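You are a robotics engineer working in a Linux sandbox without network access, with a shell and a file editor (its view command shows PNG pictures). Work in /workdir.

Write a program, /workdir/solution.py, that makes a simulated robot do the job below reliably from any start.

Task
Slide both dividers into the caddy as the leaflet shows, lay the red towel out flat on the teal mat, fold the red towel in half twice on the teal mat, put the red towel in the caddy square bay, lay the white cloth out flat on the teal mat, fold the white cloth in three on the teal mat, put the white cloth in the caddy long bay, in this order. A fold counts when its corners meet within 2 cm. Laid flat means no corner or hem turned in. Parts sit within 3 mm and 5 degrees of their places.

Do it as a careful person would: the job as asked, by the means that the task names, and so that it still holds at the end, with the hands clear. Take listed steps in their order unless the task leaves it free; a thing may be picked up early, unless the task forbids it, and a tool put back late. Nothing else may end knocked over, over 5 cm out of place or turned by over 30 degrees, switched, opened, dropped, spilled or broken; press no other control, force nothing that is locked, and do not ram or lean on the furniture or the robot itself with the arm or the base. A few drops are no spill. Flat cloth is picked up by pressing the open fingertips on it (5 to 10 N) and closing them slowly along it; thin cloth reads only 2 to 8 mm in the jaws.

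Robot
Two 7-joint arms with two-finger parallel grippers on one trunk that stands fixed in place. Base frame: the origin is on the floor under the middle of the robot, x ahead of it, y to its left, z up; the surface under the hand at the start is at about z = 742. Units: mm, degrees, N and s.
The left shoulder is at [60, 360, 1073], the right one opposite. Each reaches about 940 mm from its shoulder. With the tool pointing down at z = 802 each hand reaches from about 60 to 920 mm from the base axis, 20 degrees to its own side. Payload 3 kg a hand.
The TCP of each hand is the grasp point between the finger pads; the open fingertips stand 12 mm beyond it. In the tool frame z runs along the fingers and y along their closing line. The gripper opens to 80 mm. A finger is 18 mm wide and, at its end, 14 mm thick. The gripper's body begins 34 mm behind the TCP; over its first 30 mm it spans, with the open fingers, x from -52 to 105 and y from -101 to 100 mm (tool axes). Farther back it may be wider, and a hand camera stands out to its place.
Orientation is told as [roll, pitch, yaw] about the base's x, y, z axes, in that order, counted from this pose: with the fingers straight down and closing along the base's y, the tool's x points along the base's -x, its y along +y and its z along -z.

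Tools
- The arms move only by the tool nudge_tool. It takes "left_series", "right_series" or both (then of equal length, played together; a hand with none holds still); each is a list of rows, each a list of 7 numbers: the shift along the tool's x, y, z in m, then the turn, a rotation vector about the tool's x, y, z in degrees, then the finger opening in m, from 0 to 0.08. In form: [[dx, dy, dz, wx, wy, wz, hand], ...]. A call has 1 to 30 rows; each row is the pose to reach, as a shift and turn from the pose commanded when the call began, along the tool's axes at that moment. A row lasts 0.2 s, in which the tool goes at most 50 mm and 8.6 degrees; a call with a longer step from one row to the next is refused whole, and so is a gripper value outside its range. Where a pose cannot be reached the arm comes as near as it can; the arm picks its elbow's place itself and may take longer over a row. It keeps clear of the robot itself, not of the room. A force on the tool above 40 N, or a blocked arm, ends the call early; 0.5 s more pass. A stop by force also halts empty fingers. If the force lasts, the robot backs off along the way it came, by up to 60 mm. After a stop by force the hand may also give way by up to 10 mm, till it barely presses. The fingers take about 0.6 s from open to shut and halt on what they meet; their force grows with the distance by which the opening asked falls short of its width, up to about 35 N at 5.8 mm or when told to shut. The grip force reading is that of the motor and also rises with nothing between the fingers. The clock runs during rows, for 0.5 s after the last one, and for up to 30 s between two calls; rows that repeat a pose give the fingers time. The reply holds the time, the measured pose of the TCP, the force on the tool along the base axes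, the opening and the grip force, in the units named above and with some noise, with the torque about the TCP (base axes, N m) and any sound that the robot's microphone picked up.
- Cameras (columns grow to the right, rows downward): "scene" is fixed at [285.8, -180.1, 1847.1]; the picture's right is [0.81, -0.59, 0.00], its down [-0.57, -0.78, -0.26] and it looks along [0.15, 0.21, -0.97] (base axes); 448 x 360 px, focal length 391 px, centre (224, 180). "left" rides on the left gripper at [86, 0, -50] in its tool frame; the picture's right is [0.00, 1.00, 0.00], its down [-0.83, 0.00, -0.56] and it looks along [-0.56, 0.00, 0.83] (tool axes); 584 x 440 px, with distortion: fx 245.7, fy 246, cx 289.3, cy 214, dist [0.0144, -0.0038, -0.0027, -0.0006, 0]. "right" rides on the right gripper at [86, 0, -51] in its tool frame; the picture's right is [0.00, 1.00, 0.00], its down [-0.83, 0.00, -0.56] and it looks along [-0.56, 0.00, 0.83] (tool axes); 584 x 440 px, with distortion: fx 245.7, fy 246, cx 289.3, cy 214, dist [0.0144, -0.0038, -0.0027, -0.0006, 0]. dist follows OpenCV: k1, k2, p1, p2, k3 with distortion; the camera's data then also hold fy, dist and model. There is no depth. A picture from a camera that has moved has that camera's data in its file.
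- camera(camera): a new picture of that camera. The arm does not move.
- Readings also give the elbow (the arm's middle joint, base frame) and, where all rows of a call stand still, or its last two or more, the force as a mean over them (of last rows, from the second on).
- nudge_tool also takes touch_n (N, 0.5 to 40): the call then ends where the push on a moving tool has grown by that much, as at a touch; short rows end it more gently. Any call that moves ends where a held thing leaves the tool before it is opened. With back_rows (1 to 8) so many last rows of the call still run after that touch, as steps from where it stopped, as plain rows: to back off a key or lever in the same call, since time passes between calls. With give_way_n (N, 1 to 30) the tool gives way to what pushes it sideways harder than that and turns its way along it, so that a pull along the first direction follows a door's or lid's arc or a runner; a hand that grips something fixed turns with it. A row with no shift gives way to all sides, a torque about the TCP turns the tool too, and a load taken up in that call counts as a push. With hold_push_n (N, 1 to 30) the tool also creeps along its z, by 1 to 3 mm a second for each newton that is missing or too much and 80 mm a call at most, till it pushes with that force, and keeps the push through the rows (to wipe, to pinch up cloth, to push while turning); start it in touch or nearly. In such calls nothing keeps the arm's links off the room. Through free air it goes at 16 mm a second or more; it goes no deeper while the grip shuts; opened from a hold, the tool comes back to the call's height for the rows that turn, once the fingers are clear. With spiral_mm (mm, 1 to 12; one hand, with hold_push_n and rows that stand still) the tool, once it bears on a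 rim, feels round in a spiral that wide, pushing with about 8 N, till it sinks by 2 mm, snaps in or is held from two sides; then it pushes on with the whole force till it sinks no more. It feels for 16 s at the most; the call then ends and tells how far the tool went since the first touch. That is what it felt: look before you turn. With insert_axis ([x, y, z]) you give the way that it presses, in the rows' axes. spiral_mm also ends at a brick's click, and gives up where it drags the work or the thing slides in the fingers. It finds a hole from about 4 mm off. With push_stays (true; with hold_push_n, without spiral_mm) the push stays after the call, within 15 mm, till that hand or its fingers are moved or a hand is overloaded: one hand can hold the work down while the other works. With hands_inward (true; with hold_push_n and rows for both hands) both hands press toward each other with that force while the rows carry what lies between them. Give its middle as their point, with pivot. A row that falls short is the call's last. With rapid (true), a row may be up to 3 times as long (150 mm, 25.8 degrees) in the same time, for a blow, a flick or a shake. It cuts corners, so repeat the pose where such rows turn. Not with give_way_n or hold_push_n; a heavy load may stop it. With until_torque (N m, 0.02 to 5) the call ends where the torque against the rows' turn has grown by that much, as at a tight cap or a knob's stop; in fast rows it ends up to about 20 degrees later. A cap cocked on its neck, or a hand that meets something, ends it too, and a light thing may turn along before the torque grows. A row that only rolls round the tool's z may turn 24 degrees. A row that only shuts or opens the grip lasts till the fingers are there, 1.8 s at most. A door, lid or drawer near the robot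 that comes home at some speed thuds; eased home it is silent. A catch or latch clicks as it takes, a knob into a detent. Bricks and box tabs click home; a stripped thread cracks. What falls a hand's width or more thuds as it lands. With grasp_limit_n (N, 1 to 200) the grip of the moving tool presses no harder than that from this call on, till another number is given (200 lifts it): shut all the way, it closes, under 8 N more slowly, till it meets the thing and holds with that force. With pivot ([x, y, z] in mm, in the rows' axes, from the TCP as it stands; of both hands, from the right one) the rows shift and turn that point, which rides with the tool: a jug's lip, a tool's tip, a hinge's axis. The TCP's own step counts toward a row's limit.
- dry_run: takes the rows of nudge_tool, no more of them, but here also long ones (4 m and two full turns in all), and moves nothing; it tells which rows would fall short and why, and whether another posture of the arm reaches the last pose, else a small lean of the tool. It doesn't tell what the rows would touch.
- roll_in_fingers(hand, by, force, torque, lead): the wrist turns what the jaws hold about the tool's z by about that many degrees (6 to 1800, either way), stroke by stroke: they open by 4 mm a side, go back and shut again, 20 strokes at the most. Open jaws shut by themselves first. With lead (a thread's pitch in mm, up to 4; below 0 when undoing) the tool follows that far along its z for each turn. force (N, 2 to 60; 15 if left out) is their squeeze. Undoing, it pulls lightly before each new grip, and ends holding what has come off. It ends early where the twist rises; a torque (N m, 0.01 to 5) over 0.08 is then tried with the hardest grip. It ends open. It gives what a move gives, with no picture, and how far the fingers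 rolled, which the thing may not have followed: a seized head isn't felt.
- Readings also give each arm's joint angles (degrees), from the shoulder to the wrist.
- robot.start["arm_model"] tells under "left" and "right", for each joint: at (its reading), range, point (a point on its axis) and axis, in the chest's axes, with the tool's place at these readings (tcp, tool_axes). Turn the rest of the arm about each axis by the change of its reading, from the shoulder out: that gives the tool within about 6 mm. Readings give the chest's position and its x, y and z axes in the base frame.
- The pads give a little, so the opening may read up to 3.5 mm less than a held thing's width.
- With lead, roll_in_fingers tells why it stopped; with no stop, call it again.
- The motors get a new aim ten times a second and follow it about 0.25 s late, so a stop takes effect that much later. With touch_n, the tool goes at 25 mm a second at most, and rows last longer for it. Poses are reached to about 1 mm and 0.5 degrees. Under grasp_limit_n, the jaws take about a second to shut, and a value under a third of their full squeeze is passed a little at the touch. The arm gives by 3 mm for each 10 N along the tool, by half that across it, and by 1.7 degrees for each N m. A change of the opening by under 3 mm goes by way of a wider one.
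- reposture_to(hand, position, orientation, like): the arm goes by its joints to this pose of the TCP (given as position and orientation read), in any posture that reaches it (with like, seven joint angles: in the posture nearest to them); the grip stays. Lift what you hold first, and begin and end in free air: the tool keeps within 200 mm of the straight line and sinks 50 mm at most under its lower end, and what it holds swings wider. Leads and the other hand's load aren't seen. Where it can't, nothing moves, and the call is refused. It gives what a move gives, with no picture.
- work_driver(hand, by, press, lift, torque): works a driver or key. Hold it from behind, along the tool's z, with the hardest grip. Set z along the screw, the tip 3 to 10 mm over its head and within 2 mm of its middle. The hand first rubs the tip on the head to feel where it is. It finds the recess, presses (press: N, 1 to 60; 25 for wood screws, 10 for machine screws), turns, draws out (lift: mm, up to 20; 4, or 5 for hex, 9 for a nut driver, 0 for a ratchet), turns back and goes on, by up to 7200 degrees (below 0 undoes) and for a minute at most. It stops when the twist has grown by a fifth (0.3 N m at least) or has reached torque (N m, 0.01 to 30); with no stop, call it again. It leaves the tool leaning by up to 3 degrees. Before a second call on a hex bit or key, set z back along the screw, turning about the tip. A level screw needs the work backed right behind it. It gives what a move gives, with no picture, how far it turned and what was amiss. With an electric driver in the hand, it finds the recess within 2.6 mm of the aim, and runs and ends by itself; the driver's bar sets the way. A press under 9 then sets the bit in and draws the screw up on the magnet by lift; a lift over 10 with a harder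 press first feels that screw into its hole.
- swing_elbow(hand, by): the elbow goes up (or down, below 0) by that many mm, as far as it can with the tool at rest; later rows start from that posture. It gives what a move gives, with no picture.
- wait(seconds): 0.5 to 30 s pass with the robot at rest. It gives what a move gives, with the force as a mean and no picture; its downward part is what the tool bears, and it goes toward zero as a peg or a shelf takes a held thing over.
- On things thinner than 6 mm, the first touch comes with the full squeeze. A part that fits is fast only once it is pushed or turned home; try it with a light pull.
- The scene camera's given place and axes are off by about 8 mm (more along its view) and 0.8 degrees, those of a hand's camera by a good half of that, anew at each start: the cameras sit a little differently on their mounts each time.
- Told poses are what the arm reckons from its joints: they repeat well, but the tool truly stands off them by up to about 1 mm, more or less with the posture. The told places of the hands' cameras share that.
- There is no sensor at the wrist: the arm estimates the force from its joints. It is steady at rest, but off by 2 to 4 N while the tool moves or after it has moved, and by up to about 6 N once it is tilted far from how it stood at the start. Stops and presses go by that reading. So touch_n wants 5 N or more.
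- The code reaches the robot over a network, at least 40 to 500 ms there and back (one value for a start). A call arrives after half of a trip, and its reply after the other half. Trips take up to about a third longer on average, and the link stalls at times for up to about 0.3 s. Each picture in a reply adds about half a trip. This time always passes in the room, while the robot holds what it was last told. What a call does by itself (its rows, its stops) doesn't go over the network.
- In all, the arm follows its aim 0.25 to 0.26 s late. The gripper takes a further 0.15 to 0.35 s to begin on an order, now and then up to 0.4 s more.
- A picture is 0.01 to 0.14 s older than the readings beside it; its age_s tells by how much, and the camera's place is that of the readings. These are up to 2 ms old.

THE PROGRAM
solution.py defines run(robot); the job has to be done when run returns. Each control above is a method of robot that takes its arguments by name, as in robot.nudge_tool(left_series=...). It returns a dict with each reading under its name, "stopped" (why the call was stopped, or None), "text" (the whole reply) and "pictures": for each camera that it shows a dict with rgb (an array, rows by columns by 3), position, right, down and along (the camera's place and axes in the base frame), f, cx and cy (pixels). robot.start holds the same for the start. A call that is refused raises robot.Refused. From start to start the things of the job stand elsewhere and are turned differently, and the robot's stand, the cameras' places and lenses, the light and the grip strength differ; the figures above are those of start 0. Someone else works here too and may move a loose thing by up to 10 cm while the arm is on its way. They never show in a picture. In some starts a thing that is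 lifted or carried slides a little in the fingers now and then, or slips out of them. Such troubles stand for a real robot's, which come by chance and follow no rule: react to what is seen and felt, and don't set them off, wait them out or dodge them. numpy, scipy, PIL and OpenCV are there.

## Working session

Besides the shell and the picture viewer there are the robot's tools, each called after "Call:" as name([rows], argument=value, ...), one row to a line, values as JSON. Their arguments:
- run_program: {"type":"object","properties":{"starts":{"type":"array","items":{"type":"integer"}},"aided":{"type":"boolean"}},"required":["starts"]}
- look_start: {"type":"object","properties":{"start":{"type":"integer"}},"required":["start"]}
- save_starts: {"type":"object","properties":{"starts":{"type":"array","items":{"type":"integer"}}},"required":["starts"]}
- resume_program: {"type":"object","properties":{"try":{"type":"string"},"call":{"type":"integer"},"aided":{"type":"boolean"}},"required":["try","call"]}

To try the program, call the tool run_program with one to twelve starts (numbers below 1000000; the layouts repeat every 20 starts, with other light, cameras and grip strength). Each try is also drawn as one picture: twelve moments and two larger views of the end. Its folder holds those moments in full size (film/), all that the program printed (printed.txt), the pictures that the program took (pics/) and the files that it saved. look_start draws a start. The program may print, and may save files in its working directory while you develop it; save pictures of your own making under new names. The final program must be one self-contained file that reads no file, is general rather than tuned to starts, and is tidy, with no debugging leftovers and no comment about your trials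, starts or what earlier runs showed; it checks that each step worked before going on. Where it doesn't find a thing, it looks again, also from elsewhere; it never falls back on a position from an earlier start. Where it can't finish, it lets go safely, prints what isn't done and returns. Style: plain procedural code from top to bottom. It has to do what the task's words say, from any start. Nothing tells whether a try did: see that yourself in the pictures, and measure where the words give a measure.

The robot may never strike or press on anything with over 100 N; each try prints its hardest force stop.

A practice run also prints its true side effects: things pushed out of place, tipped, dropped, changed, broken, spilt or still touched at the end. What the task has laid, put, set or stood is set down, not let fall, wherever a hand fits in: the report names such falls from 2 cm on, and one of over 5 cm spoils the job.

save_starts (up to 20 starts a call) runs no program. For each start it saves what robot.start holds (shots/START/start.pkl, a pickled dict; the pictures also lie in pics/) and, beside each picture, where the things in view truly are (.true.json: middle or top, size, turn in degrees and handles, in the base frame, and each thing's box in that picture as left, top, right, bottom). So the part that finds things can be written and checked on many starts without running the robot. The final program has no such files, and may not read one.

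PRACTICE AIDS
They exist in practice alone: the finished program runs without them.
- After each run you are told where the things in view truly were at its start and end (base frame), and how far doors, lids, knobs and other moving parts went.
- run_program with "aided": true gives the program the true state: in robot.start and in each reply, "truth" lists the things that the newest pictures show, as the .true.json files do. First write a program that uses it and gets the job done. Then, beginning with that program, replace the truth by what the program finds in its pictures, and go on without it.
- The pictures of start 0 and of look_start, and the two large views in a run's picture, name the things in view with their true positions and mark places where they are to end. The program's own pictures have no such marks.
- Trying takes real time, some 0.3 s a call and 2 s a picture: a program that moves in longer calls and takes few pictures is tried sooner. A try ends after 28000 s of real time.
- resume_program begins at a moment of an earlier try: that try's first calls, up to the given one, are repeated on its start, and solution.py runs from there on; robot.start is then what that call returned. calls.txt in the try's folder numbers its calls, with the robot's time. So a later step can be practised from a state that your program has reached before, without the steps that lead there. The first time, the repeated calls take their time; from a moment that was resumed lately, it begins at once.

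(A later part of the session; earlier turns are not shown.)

View /workdir/v/b.png

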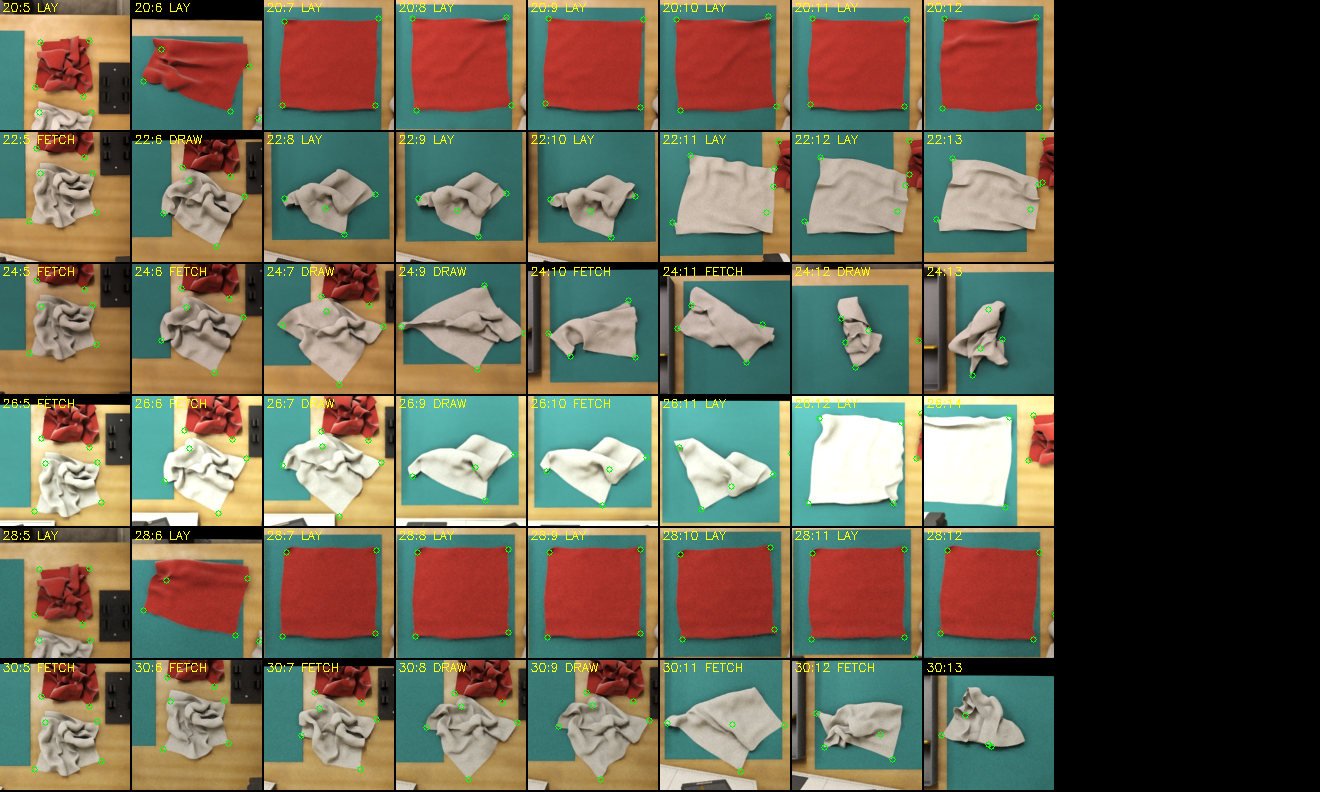

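View /workdir/v/a.png

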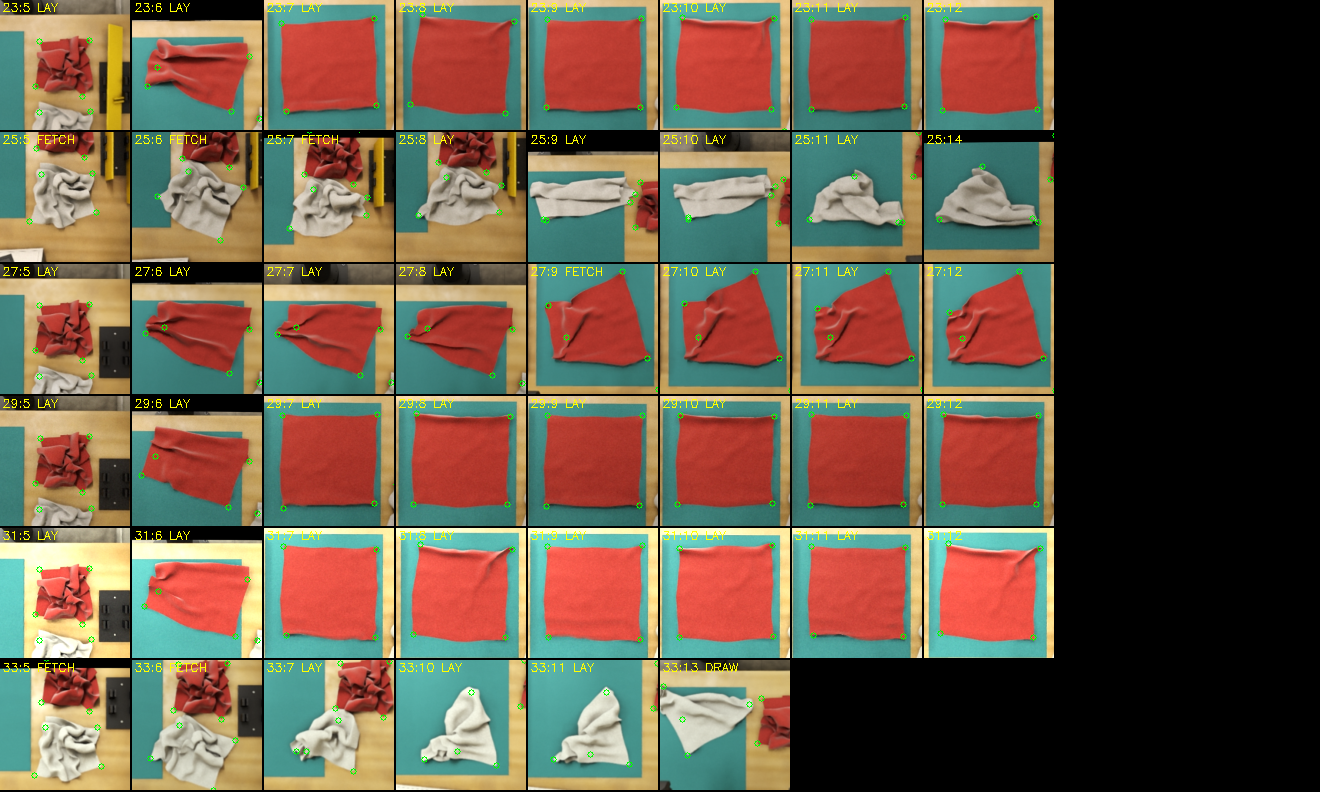

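```bash
cd /workdir; ls; ls dev; wc -l dev/p*.py; ls runs | tail -30
```

```text
__pycache__
dev
pics
runs
shots
solution.py
start0
v
dbg.py
e1.py
e10.py
e11.py
e12.py
e13.py
e14.py
e15.py
e16.py
e16lib.py
e17.py
e17lib.py
e18.py
e19.py
e2.py
e3.py
e4.py
e5.py
e6.py
e7.py
e8.py
e9.py
lib0.py
mk.sh
mont.py
off.py
old_p60_a.txt
old_p60_b.txt
old_p60_c.txt
p00_head.py
p10_motion.py
p20_vision.py
p30_survey.py
p40_dividers.py
p50_cloth_seeing.py
p60_cloth.py
sheet.py
st16_4.py
tp.py
tp2.py
   38 dev/p00_head.py
  185 dev/p10_motion.py
  157 dev/p20_vision.py
  201 dev/p30_survey.py
  299 dev/p40_dividers.py
   95 dev/p50_cloth_seeing.py
  418 dev/p60_cloth.py
 1393 total
016_start8
016_start9
017_start4
018_start4
019_start4
020_start4
021_start0
021_start10
021_start11
021_start13
021_start2
021_start3
021_start4
021_start5
021_start6
021_start7
021_start8
021_start9
022_start20
022_start22
022_start23
022_start24
022_start25
022_start26
022_start27
022_start28
022_start29
022_start30
022_start31
022_start33
```

```bash
cd /workdir/dev; cat p00_head.py p10_motion.py p20_vision.py
```

```text
"""Fit the dividers into the caddy, then flatten, fold and stow the towel and the cloth.

Lengths are in mm, angles in degrees, and everything is in the robot's base frame.
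"""
import itertools
import math
import re

import cv2
import numpy as np
from scipy import ndimage
from scipy.optimize import least_squares
from scipy.spatial.transform import Rotation

HANDS = ("left", "right")
SIDE = {"left": 1.0, "right": -1.0}
SHOULDER = {"left": np.array([60.0, 360.0]), "right": np.array([60.0, -360.0])}
REACH = 795.0                      # level reach from a shoulder with the tool pointing down
TIP = 12.0                         # the fingertips stand this far beyond the TCP
CAMERA_AT = np.array([86.0, 0.0, -50.0])
UP = np.array([0.0, 0.0, 1.0])

SURFACE = 742.0                    # about the height of the work surface, until it is measured
MAT_SIZE = (340.0, 320.0)
MAT_THICKNESS = 2.0
MAT_TINT = np.array([0.477, 1.0, 0.951])
CADDY_SIZE, CADDY_HEIGHT, CADDY_WALL = 304.0, 40.0, 4.0
LONG_SLOT, SHORT_SLOT = -24.0, 45.0        # how far the slots lie from the caddy's middle, in its own axes
DIVIDER_LENGTH = {"long": 294.0, "short": 168.0}
DIVIDER_HEIGHT, DIVIDER_THICKNESS = 50.0, 4.0
CLOTH_SIDE = 260.0
CLOTH_NAME = {"red": "red towel", "white": "white cloth"}

STATE = {}


class Trouble(Exception):
    """A step did not come out as it should."""


# ---------------------------------------------------------------- moving the hands

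def turned(yaw=0.0, pitch=0.0, roll=0.0):
    """Tool axes for these angles, counted from the pose with the fingers straight down."""
    return Rotation.from_euler("xyz", [roll, pitch, yaw], degrees=True).as_matrix() @ np.diag([-1.0, 1.0, -1.0])


def unit(vector):
    return np.asarray(vector, float) / max(np.linalg.norm(vector), 1e-9)


def heading(vector):
    return math.degrees(math.atan2(vector[1], vector[0]))


def towards(angle):
    return np.array([math.cos(math.radians(angle)), math.sin(math.radians(angle))])


def across(vector):
    """The level vector turned a quarter turn to the left."""
    return np.array([-vector[1], vector[0]])


def wrapped(angle, middle=0.0, period=360.0):
    return (angle - middle + period / 2) % period - period / 2 + middle


def at(xy, z):
    return np.array([xy[0], xy[1], z], float)


def other(hand):
    return "right" if hand == "left" else "left"


def stretch_to(hand, point):
    return np.linalg.norm(np.asarray(point)[:2] - SHOULDER[hand])


def nearer_hand(point):
    return min(HANDS, key=lambda hand: stretch_to(hand, point))


def position(hand):
    return np.array(STATE["reading"][hand + "_position"], float)


def axes(hand):
    roll, pitch, yaw = STATE["reading"][hand + "_orientation"]
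    return turned(yaw, pitch, roll)


def force(hand):
    return np.array(STATE["reading"][hand + "_wrist_force"], float)


def opening(hand):
    return STATE["reading"][hand + "_grip_width"]


def holding(hand):
    return STATE["grip"][hand] == 0 and opening(hand) > 0.8


def play(paths, **options):
    """Run each hand through its list of (position, axes, opening); returns why it stopped, or None."""
    count = max(len(path) for path in paths.values())
    for first in range(0, count, 30):
        series = {}
        for hand, path in paths.items():
            origin, frame = position(hand), axes(hand)
            part = (list(path) + [path[-1]] * (count - len(path)))[first:first + 30]
            series[hand + "_series"] = [
                [float(v) for v in (*(frame.T @ (place - origin) / 1000),
                                    *Rotation.from_matrix(frame.T @ pose).as_rotvec(degrees=True),
                                    min(grip, 80.0) / 1000)]
                for place, pose, grip in part]
            STATE["grip"][hand] = part[-1][2]
        STATE["reading"] = STATE["robot"].nudge_tool(**series, **options)
        if STATE["reading"]["stopped"]:
            return STATE["reading"]["stopped"]
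    return None


def yaw_and_lean(hand, pose):
    """Split tool axes into a turn about the vertical, within the wrist's range, and the lean that remains."""
    x, y, z, w = Rotation.from_matrix(pose @ turned().T).as_quat()
    yaw = wrapped(2 * math.degrees(math.atan2(z, w)), -70 * SIDE[hand])
    return yaw, Rotation.from_matrix(turned(yaw).T @ pose).as_rotvec(degrees=True)


def route(goals, step, rest):
    """Paths that take the hands through their waypoints together, with a soft start and end.

    goals maps a hand to a waypoint (position, axes, opening) or to a list of them; None keeps a value.
    """
    tracks = {}
    for hand, points in goals.items():
        place, pose, grip = position(hand), axes(hand), STATE["grip"][hand]
        track = [np.hstack([place, *yaw_and_lean(hand, pose), grip])]
        for point in points if isinstance(points, list) else [points]:
            point = tuple(point) + (None,) * (3 - len(point))
            place, pose, grip = (old if new is None else new for old, new in zip((place, pose, grip), point))
            track.append(np.hstack([place, *yaw_and_lean(hand, pose), grip]))
        tracks[hand] = np.array(track)
    legs = np.max([np.maximum(np.linalg.norm(np.diff(t[:, :3], axis=0), axis=1) / step,
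                              np.hypot(np.diff(t[:, 3]), np.linalg.norm(np.diff(t[:, 4:7], axis=0), axis=1)) / 7.2)
                   for t in tracks.values()], axis=0) + 1e-3
    marks = np.concatenate([[0.0], np.cumsum(legs)])
    strides = np.ones(math.ceil(marks[-1]) + 1)
    strides[[0, -1]] = 0.5
    moments = np.concatenate([np.cumsum(strides) / strides.sum() * marks[-1], [marks[-1]] * rest])
    paths = {}
    for hand, track in tracks.items():
        rows = np.column_stack([np.interp(moments, marks, track[:, k]) for k in range(7)])
        grips = track[np.clip(np.searchsorted(marks, moments), 1, len(marks) - 1), 7]
        paths[hand] = [(row[:3], turned(row[3]) @ Rotation.from_rotvec(row[4:], degrees=True).as_matrix(), grip)
                       for row, grip in zip(rows, grips)]
    return paths


def move(goals, step=42.0, rest=0, **options):
    """Take the hands through their waypoints, going on where cloth that brushes off an open hand ends a call."""
    paths = route(goals, step, rest)
    for _ in range(4):
        why = play(paths, **options)
        if why: log("STOP", why[:120])  #D
        if not why or "left the tool" not in why:
            break
        reached = int(np.argmin(sum(np.linalg.norm([row[0] - position(hand) for row in path], axis=1) for hand, path in paths.items())))
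        paths = {hand: path[reached:] for hand, path in paths.items()}
    return why


def elbow_offset(hand):
    """How far the elbow has swung outward from the upright plane through the shoulder and the wrist."""
    wrist = position(hand) - 200 * axes(hand)[:, 2]
    return SIDE[hand] * (np.array(STATE["reading"][hand + "_elbow"])[:2] - SHOULDER[hand]) @ across(unit(wrist[:2] - SHOULDER[hand]))


def raise_elbow(hand):
    """Bring back an elbow that has swung aside, where it might meet the wall or the other arm."""
    if not -90 < elbow_offset(hand) < (40 if hand == "left" else 110):
        was = elbow_offset(hand)  #D
        STATE["reading"] = STATE["robot"].swing_elbow(hand=hand, by=200)
        log("elbow", hand, was, elbow_offset(hand), [int(a) for a in STATE["reading"][hand + "_joint angles"]])  #D


def go(goals, **options):
    """Move through free air, and make sure that the hands got there."""
    for _ in range(2):
        why = move(goals, **options)
        if why:
            raise Trouble(why)
        for hand in goals:
            raise_elbow(hand)
        goals = {hand: points[-1] if isinstance(points, list) else points for hand, points in goals.items()}
        if all(np.linalg.norm(position(hand) - point[0]) < 8 for hand, point in goals.items()):
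            return
    show("NOT THERE"); log(goals, STATE["reading"]["text"][:400])  #D
    raise Trouble("a hand did not get to its place")


def settle(hand, place, pose):
    """Bring a hand to a pose as exactly as the arm allows."""
    for _ in range(4):
        why = move({hand: (place, pose)}, step=15.0, rest=1)
        if why:
            raise Trouble(why)
        if np.linalg.norm(position(hand) - place) < 0.35 and Rotation.from_matrix(axes(hand).T @ pose).magnitude() < 0.003:
            return


def set_grip(grips, rows=1):
    """Open or shut the fingers with the hands at rest."""
    return play({hand: [(position(hand), axes(hand), grip)] * rows for hand, grip in grips.items()})


def camera_pose(spot, yaw=0.0, pitch=20.0, roll=0.0):
    """The waypoint that brings a hand's camera to the spot."""
    pose = turned(yaw, pitch, roll)
    return np.asarray(spot, float) - pose @ CAMERA_AT, pose


# ---------------------------------------------------------------- seeing

def mounted(view, mount):
    """The view as seen from a camera that sits off its told place by mount (shift, then turn, in its own axes)."""
    place, frame = view["told"]
    return dict(view, place=place + frame @ mount[:3],
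                frame=frame @ Rotation.from_rotvec(mount[3:6], degrees=True).as_matrix())


def view_of(picture, hand):
    frame = Rotation.from_matrix(np.column_stack([picture["right"], picture["down"], picture["along"]])).as_matrix()
    lens = np.array([[picture["f"], 0, picture["cx"]], [0, picture.get("fy", picture["f"]), picture["cy"]], [0, 0, 1.0]])
    view = mounted({"rgb": np.asarray(picture["rgb"], np.float32) * STATE["balance"][hand],
                    "told": (np.array(picture["position"], float), frame),
                    "lens": lens, "dist": np.array(picture.get("dist", np.zeros(5)), float),
                    "tcp": position(hand), "tool": axes(hand), "opening": opening(hand)}, STATE["mount"][hand])
    view["free"] = clear_of_hand(view)
    return view


def look(hand):
    return view_of(STATE["robot"].camera(camera=hand)["pictures"][hand], hand)


def pixels_of(view, points):
    """Where the points show in the picture; points out of sight get a place outside it."""
    local = (np.asarray(points, float) - view["place"]) @ view["frame"]
    depth = np.maximum(local[..., 2], 1e-6)
    x, y = local[..., 0] / depth, local[..., 1] / depth
    excess = np.maximum(np.hypot(x, y) / 1.9, 1.0)
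    x, y = x / excess, y / excess
    k1, k2, p1, p2, k3 = view["dist"]
    r2 = x * x + y * y
    swell = 1 + r2 * (k1 + r2 * (k2 + r2 * k3))
    u = view["lens"][0, 0] * (x * swell + 2 * p1 * x * y + p2 * (r2 + 2 * x * x)) + view["lens"][0, 2]
    v = view["lens"][1, 1] * (y * swell + 2 * p2 * x * y + p1 * (r2 + 2 * y * y)) + view["lens"][1, 2]
    return np.stack([u, v], axis=-1)


def rays_of(view, pixels):
    flat = cv2.undistortPoints(np.asarray(pixels, float).reshape(-1, 1, 2), view["lens"], view["dist"]).reshape(-1, 2)
    return np.column_stack([flat, np.ones(len(flat))]) @ view["frame"].T


def on_plane(view, pixels, point, normal=UP):
    """Where the pixels' rays meet the plane through the point."""
    rays = rays_of(view, pixels)
    return view["place"] + rays * ((np.asarray(point) - view["place"]) @ normal / (rays @ normal))[:, None]


def sample(image, pixels, outside=0.0):
    pixels = np.asarray(pixels, np.float32)
    return cv2.remap(image, pixels[..., 0].copy(), pixels[..., 1].copy(), cv2.INTER_LINEAR,
                     borderMode=cv2.BORDER_CONSTANT, borderValue=(outside,) * 3)


def tints(rgb):
    """Redness and blueness against green, each between -1 and 1 and free of brightness."""
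    red, green, blue = np.moveaxis(cv2.GaussianBlur(rgb, (0, 0), 0.8), -1, 0)
    return (red - green) / (red + green + 6), (blue - green) / (blue + green + 6)


def light(view, weights):
    """A mix of the colour channels in linear light, in which blurred edges keep their place."""
    return (128 * (view["rgb"] / 128) ** 2.1) @ np.float32(weights)


def colour_mask(rgb, colour):
    redness, blueness = tints(rgb)
    if colour == "teal":
        return (redness < -0.17) & (blueness > -0.2)
    if colour == "yellow":
        return (blueness < -0.6) & (redness < 0.4)
    if colour == "red":
        return (redness + 0.6 * blueness > 0.13) & (redness > 0.12) & (blueness > -0.45)
    neutral = (redness > -0.12) & (redness < 0.16) & (blueness > -0.15 + 0.2 * np.maximum(redness, 0))
    return neutral & (rgb.sum(axis=-1) > 12)


def blobs(mask, least):
    """The connected parts of a mask that have at least so many pixels, largest first."""
    count, labels, stats, _ = cv2.connectedComponentsWithStats(mask.astype(np.uint8), connectivity=4)
    order = 1 + np.argsort(-stats[1:, cv2.CC_STAT_AREA])
    return [labels == k for k in order if stats[k, cv2.CC_STAT_AREA] >= least]


def clear_of_hand(view):
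    """The part of a hand's picture that its own fingers and body leave free."""
    free = np.ones(view["rgb"].shape[:2], np.uint8)
    half = view["opening"] / 2
    for side in (-1, 1):
        for box in ([(x, y, z) for x in (-14, 14) for y in (half - 4, half + 19) for z in (-14, 16)],
                    [(x, y, z) for x in (-16, 17) for y in (half + 2, half + 33) for z in (-6, -36)]):
            corners = view["tcp"] + np.array(box) * [1, side, 1] @ view["tool"].T
            cv2.fillConvexPoly(free, cv2.convexHull(pixels_of(view, corners).astype(np.int32)), 0)
    body = view["tcp"] + np.array([[24, 0, -29]]) @ view["tool"].T
    free[max(int(pixels_of(view, body)[0, 1]), 0):] = 0
    return free


def plan(view, z, middle, half, grain=1.0):
    """A picture of the plane at height z from straight above: rows run along x, columns along y."""
    ticks = np.arange(-half, half + grain / 2, grain)
    xs, ys = np.meshgrid(middle[0] + ticks, middle[1] + ticks, indexing="ij")
    pixels = pixels_of(view, np.stack([xs, ys, np.full_like(xs, z)], axis=-1))
    return {"rgb": sample(view["rgb"], pixels), "seen": sample(view["free"].astype(np.float32), pixels) > 0.99,
            "origin": np.asarray(middle[:2], float) - half, "grain": grain}


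def outline(chart, mask):
    """The outer border of a mask in a plan, as points in the base frame, counter-clockwise."""
    borders, _ = cv2.findContours(mask.astype(np.uint8), cv2.RETR_EXTERNAL, cv2.CHAIN_APPROX_NONE)
    points = chart["origin"] + max(borders, key=len)[:, 0, ::-1] * chart["grain"]
    return points if cv2.contourArea(points.astype(np.float32), True) > 0 else points[::-1]


def box_round(points):
    """Middle, heading of the longer side, length and width of the least rectangle round the points."""
    middle, (length, width), angle = cv2.minAreaRect(np.asarray(points, np.float32))
    if length < width:
        length, width, angle = width, length, angle + 90
    return np.array(middle, float), wrapped(angle, 0, 180), length, width


def box_corners(middle, angle, length, width, z):
    along = towards(angle)
    return np.array([at(middle + a * along * length / 2 + b * across(along) * width / 2, z)
                     for a, b in ((-1, -1), (1, -1), (1, 1), (-1, 1))])


def edge_pixels(view, signal, start, end, inward, search, least):
    """Where the signal rises most steeply towards the inside, near the picture of the line from start to end."""
    shares = np.linspace(0.06, 0.94, 40)[:, None]
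    points = start + (end - start) * shares
    base = pixels_of(view, points)
    run = pixels_of(view, points + unit(end - start)) - base
    normal = np.column_stack([-run[:, 1], run[:, 0]]) / np.maximum(np.linalg.norm(run, axis=1), 1e-9)[:, None]
    normal *= np.sign(np.sum(normal * (pixels_of(view, points + inward) - base), axis=1))[:, None]
    offsets = np.arange(-search - 2, search + 2.01, 0.25)
    grid = base[:, None] + normal[:, None] * offsets[:, None]
    sideways = normal[:, None, ::-1] * [1, -1]
    profiles = np.mean([sample(signal, grid + k * sideways) for k in (-2, -1, 0, 1, 2)], axis=0)
    slopes = 4 * ndimage.gaussian_filter1d(profiles, 3.0, axis=1, order=1)
    peaks = 1 + np.argmax(slopes[:, 1:-1], axis=1)
    before, top, after = (slopes[np.arange(len(base)), peaks + k] for k in (-1, 0, 1))
    found = offsets[peaks] + 0.125 * (after - before) / np.maximum(2 * top - before - after, 1e-6)
    free = sample(view["free"].astype(np.float32), grid).min(axis=1) > 0.99
    return (base + normal * found[:, None])[free & (np.abs(found) < search) & (top > least)]


def misses(view, pixels, start, end):
    """How many pixels each of these lies off the picture of the line from start to end."""
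    if not len(pixels):
        return np.zeros(0)
    return rays_of(view, pixels) @ unit(np.cross(start - view["place"], end - view["place"])) * view["lens"][0, 0]
```

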